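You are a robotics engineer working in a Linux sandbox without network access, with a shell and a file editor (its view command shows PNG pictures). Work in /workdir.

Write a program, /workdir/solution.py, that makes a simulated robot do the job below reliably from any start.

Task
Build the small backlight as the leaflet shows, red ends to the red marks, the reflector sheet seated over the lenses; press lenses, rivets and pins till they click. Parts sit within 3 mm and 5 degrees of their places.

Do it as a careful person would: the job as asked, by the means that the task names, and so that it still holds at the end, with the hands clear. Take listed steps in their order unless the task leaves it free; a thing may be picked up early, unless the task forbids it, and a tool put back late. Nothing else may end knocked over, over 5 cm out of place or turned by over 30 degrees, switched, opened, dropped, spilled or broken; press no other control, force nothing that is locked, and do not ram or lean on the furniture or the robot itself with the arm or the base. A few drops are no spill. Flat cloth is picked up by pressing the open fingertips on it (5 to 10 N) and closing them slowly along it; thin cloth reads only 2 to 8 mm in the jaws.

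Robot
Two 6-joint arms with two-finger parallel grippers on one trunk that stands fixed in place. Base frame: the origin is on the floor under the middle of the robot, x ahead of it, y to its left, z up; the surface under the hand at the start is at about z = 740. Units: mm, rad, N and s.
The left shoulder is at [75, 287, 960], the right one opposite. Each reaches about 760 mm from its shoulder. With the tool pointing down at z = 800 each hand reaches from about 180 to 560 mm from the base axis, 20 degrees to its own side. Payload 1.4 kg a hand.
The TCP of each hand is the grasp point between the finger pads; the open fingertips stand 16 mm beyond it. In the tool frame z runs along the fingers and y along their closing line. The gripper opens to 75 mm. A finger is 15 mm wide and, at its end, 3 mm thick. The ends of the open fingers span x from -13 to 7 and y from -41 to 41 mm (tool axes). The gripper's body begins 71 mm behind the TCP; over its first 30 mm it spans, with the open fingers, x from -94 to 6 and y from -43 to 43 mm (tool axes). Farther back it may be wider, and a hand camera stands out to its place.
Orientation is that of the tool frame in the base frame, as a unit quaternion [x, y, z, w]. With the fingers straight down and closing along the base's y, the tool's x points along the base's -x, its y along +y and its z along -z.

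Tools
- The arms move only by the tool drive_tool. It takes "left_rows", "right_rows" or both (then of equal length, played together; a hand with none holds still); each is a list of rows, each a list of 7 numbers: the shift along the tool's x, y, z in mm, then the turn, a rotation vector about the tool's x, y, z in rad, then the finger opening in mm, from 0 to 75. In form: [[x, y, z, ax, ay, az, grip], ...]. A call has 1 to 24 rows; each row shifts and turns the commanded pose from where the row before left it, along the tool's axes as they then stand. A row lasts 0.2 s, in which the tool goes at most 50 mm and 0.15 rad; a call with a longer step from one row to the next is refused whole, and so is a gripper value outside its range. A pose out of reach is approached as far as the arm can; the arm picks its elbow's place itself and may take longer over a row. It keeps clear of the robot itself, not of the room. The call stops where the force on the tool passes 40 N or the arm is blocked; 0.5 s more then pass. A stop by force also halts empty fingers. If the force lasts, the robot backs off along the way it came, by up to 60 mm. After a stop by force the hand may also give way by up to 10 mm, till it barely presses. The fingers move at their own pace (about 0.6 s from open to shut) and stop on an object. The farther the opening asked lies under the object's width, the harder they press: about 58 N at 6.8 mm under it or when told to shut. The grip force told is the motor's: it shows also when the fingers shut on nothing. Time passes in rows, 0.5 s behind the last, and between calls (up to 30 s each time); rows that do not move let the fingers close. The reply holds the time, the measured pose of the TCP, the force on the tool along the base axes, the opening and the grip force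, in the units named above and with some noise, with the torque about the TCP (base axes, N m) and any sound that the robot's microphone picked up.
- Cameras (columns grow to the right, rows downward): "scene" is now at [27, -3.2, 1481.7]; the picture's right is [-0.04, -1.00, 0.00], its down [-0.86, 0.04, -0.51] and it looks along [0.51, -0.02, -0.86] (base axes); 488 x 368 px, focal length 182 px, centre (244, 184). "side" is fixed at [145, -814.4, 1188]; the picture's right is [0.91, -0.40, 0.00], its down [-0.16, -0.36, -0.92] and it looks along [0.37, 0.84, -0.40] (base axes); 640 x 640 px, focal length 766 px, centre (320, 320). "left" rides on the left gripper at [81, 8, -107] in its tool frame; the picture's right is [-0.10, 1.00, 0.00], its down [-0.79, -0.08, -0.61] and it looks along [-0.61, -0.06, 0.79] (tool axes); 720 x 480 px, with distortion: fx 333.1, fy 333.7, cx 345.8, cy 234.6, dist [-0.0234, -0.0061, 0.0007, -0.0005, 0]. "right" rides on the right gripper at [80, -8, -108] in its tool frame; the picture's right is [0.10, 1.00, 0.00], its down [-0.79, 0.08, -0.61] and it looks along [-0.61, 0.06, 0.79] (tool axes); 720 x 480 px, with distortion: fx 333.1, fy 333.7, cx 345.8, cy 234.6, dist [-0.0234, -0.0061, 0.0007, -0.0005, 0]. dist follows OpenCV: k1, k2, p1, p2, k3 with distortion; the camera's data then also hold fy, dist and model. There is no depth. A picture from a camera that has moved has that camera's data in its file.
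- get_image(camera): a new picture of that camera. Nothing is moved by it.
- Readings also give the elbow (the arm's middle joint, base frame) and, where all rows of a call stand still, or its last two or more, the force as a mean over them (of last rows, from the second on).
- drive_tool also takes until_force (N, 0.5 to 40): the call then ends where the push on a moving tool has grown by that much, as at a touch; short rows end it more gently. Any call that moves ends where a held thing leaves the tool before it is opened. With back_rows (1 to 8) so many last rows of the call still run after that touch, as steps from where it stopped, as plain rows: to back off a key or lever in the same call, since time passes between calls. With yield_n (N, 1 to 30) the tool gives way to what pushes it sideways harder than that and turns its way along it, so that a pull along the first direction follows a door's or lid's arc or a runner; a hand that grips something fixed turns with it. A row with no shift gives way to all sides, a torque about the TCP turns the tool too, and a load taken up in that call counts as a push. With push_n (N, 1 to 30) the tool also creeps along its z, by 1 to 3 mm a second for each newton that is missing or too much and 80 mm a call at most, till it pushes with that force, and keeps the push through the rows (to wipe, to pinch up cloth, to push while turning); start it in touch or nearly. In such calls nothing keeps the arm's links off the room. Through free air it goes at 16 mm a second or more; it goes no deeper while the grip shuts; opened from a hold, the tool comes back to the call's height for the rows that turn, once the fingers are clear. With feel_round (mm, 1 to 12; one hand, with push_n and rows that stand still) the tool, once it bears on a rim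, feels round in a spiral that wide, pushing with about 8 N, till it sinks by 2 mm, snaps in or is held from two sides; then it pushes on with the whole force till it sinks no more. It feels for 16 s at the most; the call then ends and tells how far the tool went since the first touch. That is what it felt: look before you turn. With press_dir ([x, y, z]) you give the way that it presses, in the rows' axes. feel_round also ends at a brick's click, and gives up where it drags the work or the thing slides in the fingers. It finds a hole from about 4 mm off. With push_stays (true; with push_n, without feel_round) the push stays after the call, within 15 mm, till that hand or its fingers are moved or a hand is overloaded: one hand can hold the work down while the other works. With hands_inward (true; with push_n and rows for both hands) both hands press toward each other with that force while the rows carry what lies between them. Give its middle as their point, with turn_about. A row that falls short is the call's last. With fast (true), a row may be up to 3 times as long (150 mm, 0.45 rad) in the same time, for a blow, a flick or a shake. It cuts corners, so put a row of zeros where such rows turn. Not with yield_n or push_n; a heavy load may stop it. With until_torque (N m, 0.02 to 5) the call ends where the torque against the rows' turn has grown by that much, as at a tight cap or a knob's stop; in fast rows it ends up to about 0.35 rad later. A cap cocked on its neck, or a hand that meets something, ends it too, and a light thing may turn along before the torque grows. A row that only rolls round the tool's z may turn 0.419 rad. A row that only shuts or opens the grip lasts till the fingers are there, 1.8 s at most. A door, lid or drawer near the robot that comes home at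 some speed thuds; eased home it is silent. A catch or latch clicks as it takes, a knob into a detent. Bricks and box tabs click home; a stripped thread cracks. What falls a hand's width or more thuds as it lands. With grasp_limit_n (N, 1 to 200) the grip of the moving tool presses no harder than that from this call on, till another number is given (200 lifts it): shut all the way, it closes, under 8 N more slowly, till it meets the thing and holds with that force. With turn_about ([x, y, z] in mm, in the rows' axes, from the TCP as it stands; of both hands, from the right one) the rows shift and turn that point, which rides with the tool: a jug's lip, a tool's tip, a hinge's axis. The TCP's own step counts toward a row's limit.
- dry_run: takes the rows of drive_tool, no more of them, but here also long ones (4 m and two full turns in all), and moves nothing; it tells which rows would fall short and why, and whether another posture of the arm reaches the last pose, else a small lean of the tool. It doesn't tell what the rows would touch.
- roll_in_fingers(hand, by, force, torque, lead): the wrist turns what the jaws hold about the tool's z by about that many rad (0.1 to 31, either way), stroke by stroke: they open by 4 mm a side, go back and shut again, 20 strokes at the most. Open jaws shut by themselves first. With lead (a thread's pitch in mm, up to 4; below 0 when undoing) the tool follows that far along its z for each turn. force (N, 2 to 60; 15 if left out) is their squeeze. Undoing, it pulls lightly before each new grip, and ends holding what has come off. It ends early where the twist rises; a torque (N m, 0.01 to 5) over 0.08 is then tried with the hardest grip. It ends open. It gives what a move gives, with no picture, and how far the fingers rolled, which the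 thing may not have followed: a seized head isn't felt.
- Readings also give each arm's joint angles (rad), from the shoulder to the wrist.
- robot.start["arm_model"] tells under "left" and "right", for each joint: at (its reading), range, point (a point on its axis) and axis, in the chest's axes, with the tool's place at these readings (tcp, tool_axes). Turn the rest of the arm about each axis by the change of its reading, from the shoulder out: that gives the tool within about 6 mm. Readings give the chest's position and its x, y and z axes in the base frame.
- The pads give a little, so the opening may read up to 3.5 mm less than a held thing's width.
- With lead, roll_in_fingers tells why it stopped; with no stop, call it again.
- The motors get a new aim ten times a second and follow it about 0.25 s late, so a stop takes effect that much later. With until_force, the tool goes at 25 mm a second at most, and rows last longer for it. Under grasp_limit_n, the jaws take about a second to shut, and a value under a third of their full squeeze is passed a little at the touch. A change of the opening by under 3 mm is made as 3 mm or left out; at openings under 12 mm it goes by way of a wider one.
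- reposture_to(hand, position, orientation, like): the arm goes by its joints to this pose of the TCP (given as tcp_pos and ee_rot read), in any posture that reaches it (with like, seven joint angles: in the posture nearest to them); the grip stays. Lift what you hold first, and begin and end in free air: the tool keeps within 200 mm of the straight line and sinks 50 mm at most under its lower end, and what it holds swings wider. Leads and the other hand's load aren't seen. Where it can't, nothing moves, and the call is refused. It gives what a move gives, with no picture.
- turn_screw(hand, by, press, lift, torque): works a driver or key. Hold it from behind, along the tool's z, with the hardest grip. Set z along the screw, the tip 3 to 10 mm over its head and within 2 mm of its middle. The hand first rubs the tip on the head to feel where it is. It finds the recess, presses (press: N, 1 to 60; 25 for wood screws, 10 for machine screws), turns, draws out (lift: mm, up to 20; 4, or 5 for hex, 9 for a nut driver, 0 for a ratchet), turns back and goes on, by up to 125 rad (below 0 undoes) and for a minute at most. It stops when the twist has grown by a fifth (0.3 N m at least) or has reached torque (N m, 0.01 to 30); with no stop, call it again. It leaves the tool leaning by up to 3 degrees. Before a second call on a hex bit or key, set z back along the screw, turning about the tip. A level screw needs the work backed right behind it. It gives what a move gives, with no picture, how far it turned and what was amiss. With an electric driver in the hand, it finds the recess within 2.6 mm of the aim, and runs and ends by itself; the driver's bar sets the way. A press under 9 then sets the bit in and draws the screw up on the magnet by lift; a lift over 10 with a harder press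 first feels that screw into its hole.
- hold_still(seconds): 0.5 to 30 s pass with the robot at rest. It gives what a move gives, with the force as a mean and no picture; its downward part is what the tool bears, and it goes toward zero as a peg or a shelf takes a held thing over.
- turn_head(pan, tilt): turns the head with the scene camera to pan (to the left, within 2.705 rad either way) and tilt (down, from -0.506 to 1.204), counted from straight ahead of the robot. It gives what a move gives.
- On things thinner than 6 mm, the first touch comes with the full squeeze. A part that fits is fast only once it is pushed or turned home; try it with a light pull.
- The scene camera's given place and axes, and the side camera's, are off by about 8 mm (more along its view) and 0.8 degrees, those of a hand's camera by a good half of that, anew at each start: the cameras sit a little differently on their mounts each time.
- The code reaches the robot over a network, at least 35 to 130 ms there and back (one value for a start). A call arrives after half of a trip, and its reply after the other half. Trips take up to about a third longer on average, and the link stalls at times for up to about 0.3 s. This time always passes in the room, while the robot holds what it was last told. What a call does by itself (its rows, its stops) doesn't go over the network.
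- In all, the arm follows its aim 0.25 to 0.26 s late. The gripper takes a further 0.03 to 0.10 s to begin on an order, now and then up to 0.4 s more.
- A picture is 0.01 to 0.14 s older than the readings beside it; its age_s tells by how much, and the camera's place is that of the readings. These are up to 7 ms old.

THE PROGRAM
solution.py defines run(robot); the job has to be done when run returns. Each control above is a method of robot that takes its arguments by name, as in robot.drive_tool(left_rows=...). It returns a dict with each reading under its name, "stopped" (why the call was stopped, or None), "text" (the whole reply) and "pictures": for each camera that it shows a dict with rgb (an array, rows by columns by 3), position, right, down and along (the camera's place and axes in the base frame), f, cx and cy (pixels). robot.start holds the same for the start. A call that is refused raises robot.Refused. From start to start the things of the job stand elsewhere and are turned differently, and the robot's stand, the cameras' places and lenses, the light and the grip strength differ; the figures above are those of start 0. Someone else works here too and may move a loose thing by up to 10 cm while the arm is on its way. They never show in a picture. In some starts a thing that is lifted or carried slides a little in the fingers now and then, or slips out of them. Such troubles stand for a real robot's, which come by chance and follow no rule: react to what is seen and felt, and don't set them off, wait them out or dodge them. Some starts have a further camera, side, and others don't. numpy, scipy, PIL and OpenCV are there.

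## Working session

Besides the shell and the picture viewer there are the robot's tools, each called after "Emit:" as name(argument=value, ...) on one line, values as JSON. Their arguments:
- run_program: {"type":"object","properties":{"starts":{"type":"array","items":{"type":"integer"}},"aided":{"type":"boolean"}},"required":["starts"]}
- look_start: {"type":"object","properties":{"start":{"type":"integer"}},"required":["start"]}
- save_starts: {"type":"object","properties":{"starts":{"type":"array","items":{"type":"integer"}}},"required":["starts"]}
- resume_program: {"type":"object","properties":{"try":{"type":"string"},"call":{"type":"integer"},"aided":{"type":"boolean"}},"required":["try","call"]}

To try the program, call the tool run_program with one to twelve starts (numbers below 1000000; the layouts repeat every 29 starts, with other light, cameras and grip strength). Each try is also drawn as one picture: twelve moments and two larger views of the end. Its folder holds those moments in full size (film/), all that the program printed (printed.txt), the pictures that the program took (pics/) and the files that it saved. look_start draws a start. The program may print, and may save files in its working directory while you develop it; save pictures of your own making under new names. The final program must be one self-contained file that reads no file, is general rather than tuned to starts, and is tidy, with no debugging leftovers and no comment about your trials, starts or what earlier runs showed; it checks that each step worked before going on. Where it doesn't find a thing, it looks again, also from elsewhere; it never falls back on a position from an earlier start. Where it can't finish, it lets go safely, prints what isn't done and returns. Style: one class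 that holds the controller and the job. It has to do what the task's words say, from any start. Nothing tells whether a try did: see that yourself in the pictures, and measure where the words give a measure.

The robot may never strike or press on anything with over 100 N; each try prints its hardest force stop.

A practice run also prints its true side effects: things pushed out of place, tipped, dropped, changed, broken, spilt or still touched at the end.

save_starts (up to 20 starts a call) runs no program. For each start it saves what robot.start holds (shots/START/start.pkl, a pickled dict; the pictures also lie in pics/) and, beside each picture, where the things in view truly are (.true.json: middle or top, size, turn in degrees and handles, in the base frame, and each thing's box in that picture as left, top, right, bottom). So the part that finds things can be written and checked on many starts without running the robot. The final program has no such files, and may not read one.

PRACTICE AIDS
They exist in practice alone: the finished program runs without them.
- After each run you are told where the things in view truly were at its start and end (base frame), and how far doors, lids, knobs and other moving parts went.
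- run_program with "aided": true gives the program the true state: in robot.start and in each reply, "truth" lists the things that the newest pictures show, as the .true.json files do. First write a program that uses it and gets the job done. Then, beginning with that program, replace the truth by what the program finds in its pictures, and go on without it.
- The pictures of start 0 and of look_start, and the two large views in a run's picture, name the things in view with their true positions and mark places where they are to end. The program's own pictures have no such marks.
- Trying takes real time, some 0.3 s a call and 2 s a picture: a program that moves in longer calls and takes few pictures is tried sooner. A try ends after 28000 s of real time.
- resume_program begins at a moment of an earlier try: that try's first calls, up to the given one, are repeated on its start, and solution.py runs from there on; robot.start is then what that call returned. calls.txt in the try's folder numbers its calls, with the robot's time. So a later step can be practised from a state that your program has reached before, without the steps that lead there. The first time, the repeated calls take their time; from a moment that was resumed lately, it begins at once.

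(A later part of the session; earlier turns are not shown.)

```bash
cd /workdir && cat src/10_kin.py src/20_filter.py
```

```text
    # ------------------------------------------------------------ kinematics

    @staticmethod
    def forward(hand, joints):
        pose = shift(*SHOULDER[hand])
        for axis, angle, link in zip(JOINT_AXES, joints, LINKS):
            pose[:3, :3] = pose[:3, :3] @ cv2.Rodrigues(axis * angle)[0]
            pose[:3, 3] += pose[:3, :3] @ link
        pose[:3, [0, 2]] *= -1
        return pose

    @staticmethod
    def backward(hand, poses):
        """The joint angles for one or many tool poses; NaN where the arm is too short."""
        across, closing, along, tcp = np.moveaxis(poses[..., :3, :], -1, 0)
        x, y, z = np.moveaxis(tcp + LINKS[5, 2] * along + LINKS[5, 0] * across - SHOULDER[hand], -1, 0)
        swing = np.arctan2(y, x)

        def aside(axis):
            return axis[..., 1] * np.cos(swing) - axis[..., 0] * np.sin(swing)

        pitch = np.arctan2(-along[..., 0] * np.cos(swing) - along[..., 1] * np.sin(swing), -along[..., 2])
        out = np.hypot(x, y) - LINKS[0, 0] - LINKS[3, 2] * np.sin(pitch)
        up = z - LINKS[3, 2] * np.cos(pitch)
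        upper, fore = length(LINKS[1:3])
        cosine = (out ** 2 + up ** 2 - upper ** 2 - fore ** 2) / (2 * upper * fore)
        bend = np.arccos(np.where(np.abs(cosine) <= 1, cosine, np.nan))
        shoulder = np.arctan2(out, up) - np.arctan2(fore * np.sin(bend), upper + fore * cosine)
        elbow = bend - np.arctan2(LINKS[2, 0], LINKS[2, 2])
        return np.stack([swing, shoulder, elbow, pitch - shoulder - elbow, np.arcsin(np.clip(-aside(along), -1, 1)),
                         np.arctan2(aside(across), aside(closing))], -1)

    def joints(self, hand):
        """The joint readings, refined by the finer reading of the TCP."""
        read = np.delete(self.reading[hand + "_joint angles"], 2)
        joints = JOINT_SIGN[hand] * (read - JOINT_ZERO)
        tcp, jacobian = slopes(lambda q: self.forward(hand, q)[:3, 3], joints, [1e-5] * 6)
        gap = np.array(self.reading[hand + "_tcp_pos"]) - tcp
        return joints + jacobian.T @ np.linalg.solve(jacobian @ jacobian.T + 3000 * np.eye(3), gap)

    @staticmethod
    def joint_errors(joints, errors):
        upper, fore, hand = np.moveaxis(np.cumsum(joints[..., 1:4], -1), -1, 0)
        sag = np.zeros(joints.shape)
        sag[..., 1:5] = np.stack([np.sin(upper), np.cos(fore), -np.sin(hand), -np.sin(joints[..., 4])], -1)
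        return errors[6:12] + sag * np.pad(errors[12:16], 1) + errors[PLAY]

    @staticmethod
    def end_errors(hand, errors):
        foot = shift(*(SHOULDER[hand] + errors[3:6])) @ turn(*errors[:3]) @ shift(*-SHOULDER[hand])
        return foot, shift(*errors[19:22]) @ turn(*errors[16:19])

    def tool_pose(self, hand, joints=None, errors=None):
        """Where the tool truly is at these joint readings, as far as known."""
        joints = self.joints(hand) if joints is None else joints
        errors = self.state[self.arms[hand].index] if errors is None else errors
        foot, tool = self.end_errors(hand, errors)
        return foot @ self.forward(hand, joints + self.joint_errors(joints, errors)) @ tool

    def joints_for(self, hand, poses):
        """The joint readings at which the tool truly has these poses; NaN out of reach."""
        errors = self.state[self.arms[hand].index]
        foot, tool = self.end_errors(hand, errors)
        true = self.backward(hand, inverse(foot) @ poses @ inverse(tool))
        joints = true - self.joint_errors(true - errors[6:12], errors)
        return np.where(np.all((joints > JOINT_LOW) & (joints < JOINT_HIGH), -1, keepdims=True), joints, np.nan)

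    # ---------------------------------------------------------------- filter

    def add_states(self, values, spread):
        index = np.arange(len(values)) + len(self.state)
        self.state = np.r_[self.state, values]
        self.covariance = np.pad(self.covariance, (0, len(values)))
        self.covariance[index, index] = np.square(spread)
        return index

    def add_thing(self, kind, pose, spread, parent=None):
        thing = Record(kind=kind, index=self.add_states(np.zeros(3), np.ones(3)), seat=None, held=False, failures=0)
        self.put(thing, pose, spread, parent)
        self.things.append(thing)
        return thing

    def put(self, thing, pose, spread, parent=None):
        """Notes that a thing has about this pose, in the axes of what it rests on.

        Its states are how far it is shifted and turned from there on the level.
        """
        thing.parent, thing.rest, thing.held = parent, pose, False
        self.state[thing.index] = 0
        self.covariance[thing.index, :] = self.covariance[:, thing.index] = 0
        self.loosen(thing, spread)

    def loosen(self, thing, spread):
        lever = 150 if thing.kind in MARKS else 10
        self.covariance[thing.index, thing.index] += np.square([spread, spread, min(spread / lever, 0.3)])

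    def pose_of(self, thing, state=None):
        if thing is None:
            return np.eye(4)
        x, y, heading = (self.state if state is None else state)[thing.index]
        pose = turn(z=heading) @ thing.rest
        pose[:3, 3] = thing.rest[:3, 3] + [x, y, 0]
        return self.pose_of(thing.parent, state) @ pose

    def states_of(self, thing):
        return [] if thing is None else [*thing.index, *self.states_of(thing.parent)]

    def all_of(self, *kinds):
        return [thing for thing in self.things if thing.kind in kinds]

    def forget_play(self, hand, joints):
        """The joints come to rest elsewhere in their play after each move."""
        arm = self.arms[hand]
        moved = np.abs(joints - arm.seen_at).max()
        keep = 0.95 if moved < 4e-4 else 0.6 * np.exp(-moved / 0.1)
        index = arm.index[PLAY]
        self.state[index] *= keep
        self.covariance[index, :] *= keep
        self.covariance[:, index] *= keep
        self.covariance[index, index] += (1 - keep ** 2) * ARM_SPREAD[PLAY] ** 2
        self.covariance[arm.index, arm.index] += (0.004 * ARM_SPREAD) ** 2
        arm.seen_at = joints

    def expectation(self, view, thing, points, at=None):
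        """Pixels at which points of a thing should show, their Jacobian, and the states that it is over."""
        arm = self.arms[view.hand]
        index = np.r_[arm.index, self.states_of(thing)]
        state = (self.state if at is None else at).copy()

        def pixels(values):
            state[index] = values
            camera = self.tool_pose(view.hand, view.joints, state[arm.index]) @ arm.mount
            return self.project(view, apply(self.pose_of(thing, state), points), camera).ravel()

        return *slopes(pixels, state[index], [1e-5] * len(index)), index

    def absorb(self, view, thing, points, pixels, noise):
        """Iterated Kalman update with points of a thing that were seen at these pixels."""
        state, weights = self.state, np.ones(len(points))
        for _ in range(4):
            expected, jacobian, index = self.expectation(view, thing, points, state)
            gap = np.ravel(pixels) - expected + jacobian @ (state - self.state)[index]
            cross = self.covariance[:, index] @ jacobian.T
            gain = cross @ np.linalg.inv(jacobian @ cross[index] + np.diag(np.repeat(noise ** 2 / weights, 2)))
            state = self.state + gain @ gap
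            left = length((gap - jacobian @ (state - self.state)[index]).reshape(-1, 2))
            weights = 1 / (1 + (left / (2 * noise)) ** 2)
        self.state = state
        self.covariance = self.covariance - gain @ cross.T
        self.covariance = (self.covariance + self.covariance.T) / 2
        view.camera = self.tool_pose(view.hand, view.joints) @ self.arms[view.hand].mount
        return left

    @staticmethod
    def associate(expected, covariance, candidates):
        """Picks for as many marks as possible a candidate pixel, so that all agree with each other."""
        best, best_score = {}, 0.0
        for first, options in enumerate(candidates):
            for pixel in options:
                mean, spread, chosen, score = expected.copy(), covariance.copy(), {}, 0.0
                offers = [(first, pixel)]
                while offers:
                    costs = []
                    for mark, offer in offers:
                        rows = slice(2 * mark, 2 * mark + 2)
                        gap = offer - mean[rows]
                        costs.append(gap @ np.linalg.solve(spread[rows, rows], gap))
                    if min(costs) > 14:
                        break
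                    mark, offer = offers[int(np.argmin(costs))]
                    rows = slice(2 * mark, 2 * mark + 2)
                    gain = spread[:, rows] @ np.linalg.inv(spread[rows, rows])
                    mean = mean + gain @ (offer - mean[rows])
                    spread = spread - gain @ spread[rows, :]
                    if not chosen:
                        offers = [(m, o) for m, some in enumerate(candidates) for o in some]
                        costs = [min(costs)] * len(offers)
                    chosen[mark] = offer
                    score += 1 - min(costs) / 20
                    offers = [o for o, cost in zip(offers, costs) if o[0] != mark and cost < 40]
                if score > best_score:
                    best, best_score = chosen, score
            if len(best) >= max(4, 0.8 * sum(len(some) > 0 for some in candidates)) and first > 3:
                break
        return best
```

```bash
cd /workdir && cat src/30_vision.py src/35_parts.py
```

```text
    # ---------------------------------------------------------------- vision

    def photo(self, hand):
        arm = self.arms[hand]
        picture = self.robot.get_image(camera=hand)["pictures"][hand]
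        joints = self.joints(hand)
        self.forget_play(hand, joints)
        view = Record(hand=hand, rgb=np.asarray(picture["rgb"], np.float32), joints=joints,
                      edges=None, opening=self.reading[hand + "_width"],
                      camera=self.tool_pose(hand, joints) @ arm.mount)
        view.free = self.free_pixels(view)
        return view

    def project(self, view, points, camera=None):
        arm = self.arms[view.hand]
        local = apply(inverse(view.camera if camera is None else camera), points)
        flat = local[..., :2] / np.maximum(local[..., 2:], 1e-3)
        x, y = flat[..., 0], flat[..., 1]
        square = np.minimum(x * x + y * y, 2.5)
        k1, k2, p1, p2, k3 = arm.distortion
        radial = 1 + square * (k1 + square * (k2 + square * k3))
        near = square < 2.5
        bent = np.stack([x * radial + near * (2 * p1 * x * y + p2 * (square + 2 * x * x)),
                         y * radial + near * (2 * p2 * x * y + p1 * (square + 2 * y * y))], -1)
        return np.clip(bent * arm.focal + arm.centre, -5000, 5000)

    def point_at(self, view, pixels, height):
        """Where the rays of these pixels meet a level plane."""
        arm = self.arms[view.hand]
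        flat = ((np.asarray(pixels, float) - arm.centre) / arm.focal).reshape(-1, 1, 2)
        flat = cv2.undistortPoints(flat, np.eye(3), arm.distortion)[:, 0]
        rays = np.c_[flat, np.ones(len(flat))] @ view.camera[:3, :3].T
        origin = view.camera[:3, 3]
        return origin + rays * ((height - origin[2]) / np.minimum(rays[:, 2], -1e-3))[:, None]

    @staticmethod
    def sample(image, pixels):
        pixels = np.asarray(pixels, np.float32)
        grid = pixels if pixels.ndim == 3 else pixels[None]
        values = cv2.remap(image, grid[..., 0], grid[..., 1], cv2.INTER_LINEAR)
        return values if pixels.ndim == 3 else values[0]

    def free_pixels(self, view):
        """1 where the picture isn't covered by the gripper, else 0."""
        mount = self.arms[view.hand].mount
        hulls = [(hull + [0, view.opening / 2, 0]) * [1, side, 1] for hull in FINGER_HULLS for side in (1, -1)]
        hulls.append(np.array(list(itertools.product((6, -60), (-50, 0, 50), (-57, -100)))))
        free = np.ones(view.rgb.shape[:2], np.uint8)
        for hull in hulls:
            cv2.fillConvexPoly(free, cv2.convexHull(self.project(view, hull, mount).round().astype(np.int32)), 0)
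        return cv2.erode(free, np.ones((3, 3))).astype(np.float32)

    def steps_across(self, image, pixels, normals, reach):
        """Offsets along each normal, and how fast the image's value grows there."""
        offsets = np.arange(-reach - 2, reach + 2.1, 0.5)
        line = pixels[:, None] + offsets[:, None] * normals[:, None]
        along = normals[:, None, ::-1] * [0.7, -0.7]
        profile = sum(self.sample(image, line + side * along) for side in (-1, 0, 1)) / 3
        return offsets[3:-3], 2 * ndimage.gaussian_filter1d(profile, 1.6, axis=1, order=1)[:, 3:-3]

    @staticmethod
    def nearest_peaks(offsets, values):
        """For each row, the offset and height of its strongest peak, near ones preferred."""
        before, here, after = values[:, :-2], values[:, 1:-1], values[:, 2:]
        merit = here * np.exp(-0.5 * (offsets[1:-1] / offsets[-1]) ** 2) * (here > before) * (here >= after)
        at = np.arange(len(values)), merit.argmax(1)
        bend = np.minimum(before[at] - 2 * here[at] + after[at], -1e-6)
        fine = np.clip(0.25 * (before[at] - after[at]) / bend, -0.25, 0.25)
        return offsets[1:-1][at[1]] + fine, np.where(merit[at] > 0, here[at], 0)

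    def finger_outline(self, view, mount):
        points, ahead = [], []
        for side in (1, -1):
            corners = (FINGER + [0, view.opening / 2, 0]) * [1, side, 1]
            for a, b, start, end, count in FINGER_EDGES[:5 if view.opening > 40 else 3]:
                edge = corners[b] - corners[a]
                points.append(corners[a] + np.linspace(start, end, count)[:, None] * edge)
                ahead.append(points[-1] + 0.01 * side * edge)
        pixels = self.project(view, np.vstack(points), mount)
        along = self.project(view, np.vstack(ahead), mount) - pixels
        return pixels, along[:, ::-1] * [1, -1] / length(along)[:, None]

    def calibrate_mount(self, views):
        """Finds how the camera sits on the hand from the fingers' outline; tells whether it fits."""
        arm = self.arms[views[0].hand]
        shades = [np.log(view.rgb[..., 1] + 10) for view in views]
        gradients = [np.dstack([ndimage.gaussian_filter(shade, 3, order=order) for order in ((0, 1), (1, 0))])
                     for shade in shades]

        def mount(values):
            return arm.mount @ shift(*values[:3]) @ turn(*values[3:6])

        grid = np.array(list(itertools.product(np.arange(-20, 20.1, 1), repeat=2)))
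        trials = []
        for depth in np.arange(-24, 24.1, 2):
            merit = 0
            for view, gradient in zip(views, gradients):
                at = np.array([0, 0, depth, 0, 0, 0])
                normals = self.finger_outline(view, mount(at))[1]
                pixels, jacobian = slopes(lambda v: self.finger_outline(view, mount(v))[0].ravel(), at, [0.01] * 2)
                moved = (pixels + grid @ jacobian.T).reshape(len(grid), -1, 2)
                merit = merit + np.tanh(12 * (self.sample(gradient, moved) * normals).sum(-1)).sum(1)
            trials.append((merit.max(), *grid[merit.argmax()], depth))
        values = np.r_[max(trials)[1:], 0, 0, 0, 0]
        prior = 0.3 / np.array([10, 10, 10, 0.4 * DEG, 0.4 * DEG, 0.4 * DEG, 0.3])
        for reach in (5, 4, 3, 2, 2, 2):
            rows, gaps = [], []
            for view in views:
                pixels, normals = self.finger_outline(view, mount(values))
                found, strength = self.nearest_peaks(*self.steps_across(view.rgb[..., 1], pixels, normals, reach))
                jacobian = slopes(lambda v: (self.finger_outline(view, mount(v))[0] * normals).sum(1) + v[6],
                                  values, [1e-4] * 7)[1]
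                rows.append(jacobian[strength > 5])
                gaps.append(found[strength > 5] - values[6])
            rows, gaps = np.vstack(rows), np.concatenate(gaps)
            weighted = rows.T / (1 + (gaps / (0.08 * reach ** 2)) ** 2)
            values = values + np.linalg.solve(weighted @ rows + np.diag(prior ** 2),
                                              weighted @ gaps - prior ** 2 * values)
        if np.sum(np.abs(gaps) < 0.6) < 25 * len(views):
            return False
        arm.mount = mount(values)
        for view in views:
            view.camera = self.tool_pose(view.hand, view.joints) @ arm.mount
            view.free = self.free_pixels(view)
        return True

    def find_discs(self, view, pose, mark, reach):
        """Pixels of the discs that look like this mark within `reach` of its place."""
        x, y, z, radius, look = mark
        middle = apply(pose, [x, y, z])
        sight = view.camera[:3, 3] - middle
        grain = length(sight) / self.arms[view.hand].focal[0]
        facing = sight @ pose[:3, 2] / length(sight)
        if facing < 0.3 or radius * facing < 1.1 * grain:
            return []
        step = radius / 6
        rim = radius + {DARK: max(1.4, 0.35 * radius), BRIGHT: 1.2, YELLOW: 2.0}[look]
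        half = int(np.ceil(rim / step))
        span = np.arange(-half - int(reach / step) - 2, half + int(reach / step) + 3) * step
        plane = np.stack(np.broadcast_arrays(x + span[None], y + span[:, None], z), -1)
        pixels = self.project(view, apply(pose, plane))
        colour = self.sample(view.rgb, pixels)
        shade = colour.mean(2)
        patch = {DARK: -shade, BRIGHT: shade, YELLOW: colour[..., :2].mean(2) - colour[..., 2]}[look]
        distance = np.hypot(*np.mgrid[-half:half + 1, -half:half + 1]) * step
        window = (distance <= rim).astype(np.float32) / np.sum(distance <= rim)
        disc = 0.5 - 0.5 * np.tanh((distance - radius) / (1.1 * grain))
        disc = (disc - np.sum(disc * window)).astype(np.float32)
        power = np.sum(disc * disc * window)

        def mean(image, kernel=window):
            return cv2.matchTemplate(image, kernel.astype(np.float32), cv2.TM_CCORR)

        contrast = mean(patch, disc * window) / power
        match = contrast * np.sqrt(power / np.maximum(mean(patch * patch) - mean(patch) ** 2, 1))
        good = ((match > 0.72) & (contrast > 0.16 * mean(shade)) & (match == ndimage.maximum_filter(match, 5))
                & (mean(self.sample(view.free, pixels)) > 0.98))
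        found = []
        for row, column in sorted(np.argwhere(good[1:-1, 1:-1]) + 1, key=lambda at: -match[tuple(at)])[:6]:
            lines = match[row, column - 1:column + 2], match[row - 1:row + 2, column]
            fine = [0.5 * (a - c) / min(a - 2 * b + c, -1e-9) for a, b, c in lines]
            found.append(self.project(view, apply(pose, plane[row + half, column + half] + np.r_[fine, 0] * step)))
        return found

    def match_marks(self, view, pose, marks, expected, covariance):
        """The marks that are seen, as {number: pixel}, given where they are expected and how surely."""
        spread = np.sqrt(np.diag(covariance).reshape(-1, 2).max(1))
        grain = length(apply(pose, marks[:, :3]) - view.camera[:3, 3]) / self.arms[view.hand].focal[0]
        size = np.array(view.free.shape[::-1])
        inside = np.all(np.abs(expected.reshape(-1, 2) - size / 2) < size / 2 + np.minimum(spread, 40)[:, None], 1)
        candidates = [self.find_discs(view, pose, mark, np.clip(4 * s * g, 2.5, 60)) if seen else []
                      for mark, s, g, seen in zip(marks, spread, grain, inside)]
        noise = np.repeat(0.5 + 0.03 * np.minimum(spread, 60), 2)
        return self.associate(expected, covariance + np.diag(noise ** 2), candidates)

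    def track(self, view, thing, least=3):
        """Looks for a large thing's marks, learns from them and tells how many there were."""
        marks = self.open_marks(thing)
        if len(marks) < least:
            return 0
        expected, jacobian, index = self.expectation(view, thing, marks[:, :3])
        covariance = jacobian @ self.covariance[np.ix_(index, index)] @ jacobian.T
        seen = self.match_marks(view, self.pose_of(thing), marks, expected, covariance)
        if len(seen) < least:
            return 0
        marks = marks[list(seen)]
        self.absorb(view, thing, marks[:, :3], list(seen.values()), np.where(marks[:, 4] == DARK, 0.25, 0.5))
        return len(seen)

    def open_marks(self, thing):
        marks = MARKS[thing.kind]
        if thing.kind == "strip" and thing.seat is not None:
            marks = marks[marks[:, 4] == YELLOW]
        for part in self.all_of(*PROFILES):
            if part.parent is thing and not part.held:
                marks = marks[length(marks[:, :2] - part.rest[:2, 3]) > 8]
        return marks

    # ------------------------------------------------- seeing the round parts

    def outline(self, view, kind, pose):
        """Points along a round part's outline in this view (in its axes), and its outward normals there."""
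        angles = np.arange(28) * 2 * np.pi / 28
        rings = np.array([np.c_[r * np.cos(angles), r * np.sin(angles), z + 0 * angles] for r, z in PROFILES[kind]])
        pixels = self.project(view, apply(pose, rings))
        pieces = []
        for k in range(len(rings) - 1):
            solid, flat = np.vstack(rings[k:k + 2]), np.vstack(pixels[k:k + 2])
            hull = cv2.convexHull(flat.astype(np.float32), returnPoints=False)[:, 0]
            hull = np.r_[hull, hull[0]]
            sides = np.diff(flat[hull], axis=0)
            normals = sides[:, ::-1] * [1, -1] / np.maximum(length(sides), 1e-6)[:, None]
            way = np.r_[0, np.cumsum(length(sides))]
            stops = np.arange(0.5, way[-1], max(1.0, np.ptp(pixels, axis=(0, 1)).sum() / 45))
            pieces.append(Record(points=np.array([np.interp(stops, way, c) for c in solid[hull].T]).T,
                                 normals=normals[np.searchsorted(way, stops) - 1],
                                 walls=normals, limits=(normals * flat[hull[:-1]]).sum(1)))
        points = np.vstack([piece.points for piece in pieces])
        flat = self.project(view, apply(pose, points))
        shown = np.all([(flat @ piece.walls.T - piece.limits).max(1) > -0.15 for piece in pieces], 0)
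        shown &= ~np.any(np.tril((length(flat[:, None] - flat) < 0.7) & shown, -1), 1)
        return points[shown], np.vstack([piece.normals for piece in pieces])[shown]

    @staticmethod
    def edge_tensor(view):
        """For each pixel, how clear an edge it lies on, as a vector at twice the edge's angle."""
        if view.edges is None:
            shade = cv2.GaussianBlur(np.log(view.rgb + 25), (0, 0), 0.9)
            across, down = (cv2.Sobel(shade, -1, *order, scale=1 / 8) for order in ((1, 0), (0, 1)))
            tensor = np.dstack([(across * across - down * down).sum(2), 2 * (across * down).sum(2)])
            size = length(tensor) + 1e-9
            view.edges = tensor * (view.free * np.tanh(np.sqrt(size) / 0.12) / size)[..., None]
        return view.edges

    def search_outline(self, view, kind, pose, reach):
        """The shift in the picture (up to `reach` pixels) at which the outline fits best, and how well (0 to 1)."""
        points, normals = self.outline(view, kind, pose)
        pixels = self.project(view, apply(pose, points))
        span = np.arange(-int(reach), int(reach) + 1)
        shifts = np.stack(np.meshgrid(span, span), -1).reshape(-1, 2)
        doubled = np.c_[normals[:, 0] ** 2 - normals[:, 1] ** 2, 2 * normals.prod(1)]
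        moved = shifts[:, None] + pixels
        shown = np.maximum(self.sample(view.free, moved).sum(1), 0.7 * len(points))
        merit = (self.sample(self.edge_tensor(view), moved) * doubled).sum((1, 2)) / shown
        return shifts[merit.argmax()], merit.max()

    def fit_outline(self, view, kind, pose, reach):
        """The pose, moved across the line of sight, whose outline fits the picture, and the share that fits."""
        focal = self.arms[view.hand].focal[0]
        sideways = view.camera[:3, :2] * apply(inverse(view.camera), pose[:3, 3])[2] / focal
        pose = shift(*sideways @ self.search_outline(view, kind, pose, reach)[0]) @ pose
        points, normals = self.outline(view, kind, pose)
        shade = np.sqrt(view.rgb + 4)
        for tolerance in (1.0, 0.5, 0.4):
            pixels = self.project(view, apply(pose, points))
            offsets, steps = self.steps_across(shade, pixels, normals, 2)
            gaps, strength = self.nearest_peaks(offsets, length(steps))
            shown = np.minimum(self.sample(view.free, pixels + normals), self.sample(view.free, pixels - normals)) > 0.9
            weights = shown * np.minimum(strength / 0.5, 1) ** 2 / (1 + (gaps / tolerance) ** 2)
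            rows = np.c_[normals, np.ones(len(normals))]
            step = np.linalg.solve(rows.T * weights @ rows + np.diag([0.1, 0.1, 2]), rows.T * weights @ gaps)
            pose = shift(*sideways @ step[:2]) @ pose
        fitting = shown & (strength > 0.15) & (np.abs(gaps - rows @ step) < 0.7)
        self.last_fit = Record(pixels=pixels, normals=normals, gaps=gaps, fitting=fitting, shown=shown, step=step)
        return pose, fitting.sum() / max(shown.sum(), 0.4 * len(shown))

    def track_round(self, view, thing):
        """Looks for a round part where it is expected and learns from it; tells whether it is there."""
        middle = [[0, 0, PROFILES[thing.kind][-1, 1] / 2]]
        _, jacobian, index = self.expectation(view, thing, middle)
        spread = np.sqrt(np.diag(jacobian @ self.covariance[np.ix_(index, index)] @ jacobian.T).max())
        pose, share = self.fit_outline(view, thing.kind, self.pose_of(thing), np.clip(4 * spread, 5, 30))
        if share < 0.6:
            return False
        self.absorb(view, thing, middle, self.project(view, apply(pose, middle)), np.array([0.3]))
        return True
```

```bash
cd /workdir && cat src/40_motion.py src/45_plan.py
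```

```text
    # ---------------------------------------------------------------- motion

    def drive(self, hand, poses, still=2, **options):
        """Sends the commanded pose along `poses`; tells whether the call was stopped on the way."""
        arm = self.arms[hand]
        path = [arm.command]
        for pose in poses:
            start = path[-1]
            way, twist = pose[:3, 3] - start[:3, 3], turn_of(inverse(start) @ pose)
            count = int(max(length(way) / 48, length(twist) / 0.147)) + 1
            path += [shift(*(way * k / count)) @ start @ turn(*(twist * k / count)) for k in range(1, count + 1)]
        path += [path[-1]] * still
        for first in range(0, len(path) - 1, 24):
            part = path[first:first + 25]
            steps = [inverse(a) @ b for a, b in zip(part, part[1:])]
            rows = [[float(v) for v in (*step[:3, 3], *turn_of(step), arm.grip)] for step in steps]
            self.reading = self.robot.drive_tool(**{hand + "_rows": rows}, **options)
            arm.command = part[-1]
            if self.reading["stopped"] or "push_n" in options:
                arm.command, arm.landings = self.forward(hand, self.joints(hand)), 0
                break
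        return bool(self.reading["stopped"])

    def note_landing(self, hand):
        """The arm lands a little off its command, differently each time; this learns the mean of that."""
        arm = self.arms[hand]
        arm.landings += 1
        miss = inverse(arm.command) @ self.forward(hand, self.joints(hand))
        share = 1 / min(arm.landings, 3)
        arm.command = arm.command @ shift(*share * miss[:3, 3]) @ turn(*share * turn_of(miss))

    def set_grip(self, hand, opening, force=None):
        self.arms[hand].grip = float(opening)
        self.drive(hand, [], still=1, **({"grasp_limit_n": force} if force else {}))
        return self.reading[hand + "_width"]

    def sweep(self, hand, start, end):
        """Postures from one to another, a row apart."""
        probe = [self.forward(hand, q) for q in np.linspace(start, end, 7)]
        rows = max(max(length(b[:3, 3] - a[:3, 3]) / 45, length(turn_of(inverse(a) @ b)) / 0.14)
                   for a, b in zip(probe, probe[1:]))
        return list(np.linspace(start, end, int(6 * rows) + 2)[1:])

    def raised(self, hand, joints, heights, floor):
        """This posture, lifted by the shoulder till hand and load clear everything."""
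        arm = self.arms[hand]
        balls = self.hand_balls(hand, arm.grip)
        if arm.held:
            balls = np.vstack([balls, np.pad(apply(arm.in_hand, self.underside(arm.held.kind)), ((0, 0), (0, 1)))])
        for _ in range(8):
            pose = self.tool_pose(hand, joints)
            lowest = (apply(pose, balls[:, :3])[:, 2] - balls[:, 3]).min()
            lack = max(8 - self.clearance(heights, pose, balls), floor - lowest)
            if lack < 0.5:
                break
            angle = min(lack, 40) / length((pose[:3, 3] - SHOULDER[hand])[:2])
            joints = joints - np.array([0, angle, 0, 0, 0, 0])
        return joints

    def travel(self, hand, joints):
        """Goes to a posture over the tops of all things."""
        heights = ndimage.maximum_filter(self.height_map(), 9)
        start, end = self.joints(hand), self.raised(hand, joints, heights, 0)
        way = [self.raised(hand, q, heights, TABLE + CRUISE) for q in [start] + self.sweep(hand, start, end)[:-1]]
        skip = int(np.abs(way[0] - start).max() < 0.01)
        if self.drive(hand, [self.forward(hand, q) for q in way[skip:] + [end]]):
            raise Setback(f"the {hand} arm was stopped on its way")
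        self.arms[hand].landings = 0
        self.note_landing(hand)

    def command_for(self, hand, pose):
        """The pose that is read when the tool truly has this one."""
        joints = self.joints_for(hand, pose)
        if np.isnan(joints).any():
            raise Setback(f"out of the {hand} arm's reach")
        return self.forward(hand, joints)

    def go(self, hand, pose, tolerance=0.5, tries=1):
        """Moves straight to a pose nearby, and again if the fingertips land too far from it."""
        wanted = self.command_for(hand, pose)
        for attempt in range(tries):
            if self.drive(hand, [wanted]):
                raise Setback(f"the {hand} hand met something")
            self.note_landing(hand)
            miss = apply(self.tool_pose(hand), FINGERTIPS) - apply(pose, FINGERTIPS)
            if length(miss / tolerance) < 1 + 0.15 * attempt:
                break

    def park(self, hand):
        """Folds an arm away to its own side."""
        side = np.sign(SHOULDER[hand][1])
        joints = self.backward(hand, shift(*SHOULDER[hand] + [170, 200 * side, 40]) @ pointing_down(50 * DEG * side))
        if np.abs(joints - self.joints(hand)).max() > 0.1:
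            self.travel(hand, joints)

    # -------------------------------------------------------------- planning

    @staticmethod
    def underside(kind):
        if kind in PROFILES:
            return np.array([(r * x, r * y, z) for r, z in PROFILES[kind] for x, y in ((1, 0), (-1, 0), (0, 1), (0, -1))])
        grid = np.array(list(itertools.product(np.linspace(-1, 1, 13), np.linspace(-1, 1, 7)))) * HALF_SIZE[kind]
        return np.c_[grid, BacklightBuilder.relief(kind, *grid.T) * (kind == "sheet")]

    @staticmethod
    def relief(kind, x, y):
        """The height of a large thing's top, in its own axes."""
        wall = np.maximum(np.abs(x) - 141, np.abs(y) - 66) * 0.82
        return {"pan": np.clip(PAN_FLOOR + wall, PAN_FLOOR, PAN_RIM), "sheet": np.clip(wall, 0, 27),
                "board": np.full(x.shape, BOARD_TOP), "strip": np.full(x.shape, 3.0)}[kind]

    def height_map(self, without=None):
        heights = self.fixtures.copy()
        for thing in self.things:
            if thing.held or thing is without:
                continue
            pose = self.pose_of(thing)
            reach = int((30 if thing.kind in PROFILES else 220) / MAP_CELL)
            middle = np.clip((pose[:2, 3] - MAP_CORNER) // MAP_CELL, reach, np.array(MAP_SHAPE) - reach).astype(int)
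            window = tuple(slice(m - reach, m + reach) for m in middle)
            cells = (np.moveaxis(np.mgrid[window], 0, -1) + 0.5) * MAP_CELL + MAP_CORNER
            if thing.kind in PROFILES:
                slant = length(pose[:2, 2])
                axis = apply(pose, PROFILES[thing.kind][:, 1:] * UP)
                top = np.max([(length(cells - point[:2]) < radius + 2.5 + 3 * slant) * (point[2] + radius * slant)
                              for point, radius in zip(axis, PROFILES[thing.kind][:, 0])], 0)
            else:
                local = (cells - pose[:2, 3]) @ pose[:2, :2]
                top = (np.all(np.abs(local) < np.add(HALF_SIZE[thing.kind], 2), -1)
                       * (pose[2, 3] + self.relief(thing.kind, local[..., 0], local[..., 1])))
            heights[window] = np.maximum(heights[window], top)
        return heights

    @staticmethod
    def on_map(grid, points):
        cells = np.clip((points[..., :2] - MAP_CORNER) / MAP_CELL, 0, np.array(MAP_SHAPE) - 1).astype(int)
        return grid[cells[..., 0], cells[..., 1]]

    def hand_balls(self, hand, opening):
        finger = FINGER_BALLS + [0, opening / 2, 0, 0]
        return np.vstack([finger, finger * [1, -1, 1, 1], HAND_BALLS, self.arms[hand].camera_balls])

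    def clearance(self, heights, poses, balls):
        points = apply(poses, balls[:, :3])
        return (points[..., 2] - balls[:, 3] - self.on_map(heights, points)).min(-1)

    @staticmethod
    def side_grasp(lean, low, roll=0.0):
        """The tool round a part that stands on its origin, the fingers' lowest corner at height `low`."""
        corner = np.array([5.0 if lean >= 0 else -6.1, 0, 16])
        ahead = corner[0] * max(1 - abs(lean) / (45 * DEG if lean >= 0 else 30 * DEG), -0.3)
        return (shift(-ahead, 0, low + 2.5) @ turn(x=roll) @ shift(z=-2.5) @ pointing_down(0, lean) @ shift(*-corner))

    def grasps(self, kind):
        """Ways to hold a part: the tool in the part's axes, a price, and whether the part can be fitted so."""
        low = HANDLING[kind].low
        if kind == "strip":
            ways = [(shift(x) @ turn(z=heading) @ self.side_grasp(lean * DEG, low), (lean / 40) ** 2 + abs(x) / 50, True)
                    for x in (-60, -15, 15, 60) for heading in (0, np.pi) for lean in range(-10, 46, 5)]
        elif kind == "sheet":
            walls = [shift(x, -99, 27) @ turn(z=np.pi / 2) for x in (-80, -40, 0, 40, 80)] + [shift(-174, 0, 27)]
            ways = [(wall @ pointing_down(0, 50.6 * DEG) @ turn(z=side * np.pi / 2) @ shift(z=SHEET_BITE)
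                     @ turn(y=swing * DEG) @ shift(z=-16), (swing / 30) ** 2 + length(wall[:2, 3]) / 40, True)
                    for wall in walls for side in (-1, 1) for swing in range(-30, 46, 15)]
        else:
            ways = [(self.side_grasp(lean * DEG, low), ((lean - 8) / 30) ** 2, True) for lean in range(-24, 62, 4)]
            if kind != "lens":
                ways += [(self.side_grasp(lean * DEG, low, roll * DEG), 4 + abs(roll) / 10, False)
                         for lean in range(48, 81, 4) for roll in (-40, -30, -20, -10, 10, 20, 30, 40)]
        return Record(**dict(zip(("poses", "prices", "final"), map(np.array, zip(*ways)))))

    @staticmethod
    def symmetries(kind):
        count = {"strip": 1, "sheet": 2}.get(kind, 36)
        return np.array([turn(z=2 * np.pi * k / count) for k in range(count)])

    def efforts(self, hand, tools, opening, heights):
        """How awkward each of these tool poses is; infinite if out of reach or in collision."""
        joints = self.joints_for(hand, tools)
        able = ~np.isnan(joints[..., 0] + self.joints_for(hand, shift(z=40) @ tools)[..., 0])
        joints = joints[able]
        balls = self.hand_balls(hand, opening)
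        room = self.clearance(heights, tools[able], balls[balls[:, 3] >= 2])
        tight = np.minimum(joints - JOINT_LOW - [0, 0, 0.1, 0, 0, 0], JOINT_HIGH - joints)
        effort = (np.sum(np.exp(-tight / [0.1, 0.1, 0.2, 0.1, 0.1, 0.1]), 1) * 6 + 4 * np.exp(-np.abs(room) / 4)
                  + 0.3 * joints[:, 5] ** 2)
        clear = (self.clearance(heights, tools[able], balls) > -0.1) & (tight.min(1) > 0.03)
        efforts = np.full(able.shape, np.inf)
        efforts[able] = np.where(clear, effort, np.inf)
        return efforts

    def options_at(self, kind, stop, heights):
        """Adds to a stop, for each hand and grasp, the best turn of the part about its axis and the cost."""
        grasps, turns = self.grasps(kind), self.symmetries(kind)
        tools = self.pose_of(stop.parent) @ stop.pose @ turns[:, None] @ grasps.poses
        efforts = np.array([self.efforts(hand, tools, stop.opening, heights) for hand in HANDS])
        stop.turns, stop.costs = turns[efforts.argmin(1)], efforts.min(1) + grasps.prices / 2
        if stop.seat is not None:
            stop.costs[:, ~grasps.final] = np.inf
        return stop

    def plan(self, thing, goals):
        """The next carry that brings a part to one of the goals, if need be by way of resting places."""
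        heights = self.height_map(without=thing)
        here = self.options_at(thing.kind, self.stop_at(thing.kind, None, self.pose_of(thing)), heights)
        goals = [self.options_at(thing.kind, goal, heights) for goal in goals]
        stops = goals
        if min((here.costs + goal.costs).min() for goal in goals) > RELAY_COST + 2:
            stops = goals + [self.options_at(thing.kind, stop, heights) for stop in self.resting_places(thing, heights)]
        costs = np.array([stop.costs for stop in stops])
        onward = np.where(np.arange(len(stops)) < len(goals), 0, np.inf)[:, None, None]
        for _ in range(3):
            relayed = (costs + (costs + onward).min(0)).min((1, 2), keepdims=True) + RELAY_COST
            onward = np.minimum(onward, relayed)
        total = here.costs + costs + onward
        stop, hand, grasp = np.unravel_index(total.argmin(), total.shape)
        return Record(thing=thing, cost=total.min(), hand=HANDS[hand], stop=stops[stop],
                      grasp=here.turns[hand, grasp] @ self.grasps(thing.kind).poses[grasp],
                      end=stops[stop].pose @ stops[stop].turns[hand, grasp] @ inverse(here.turns[hand, grasp]))

    @staticmethod
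    def stop_at(kind, parent, pose, seat=None):
        """A place where a part is taken or let go, in the axes of `parent`."""
        way = HANDLING[kind]
        return Record(parent=parent, pose=pose, seat=seat, opening=way.around if seat is None else way.loose)

    def resting_places(self, thing, heights):
        return []
```

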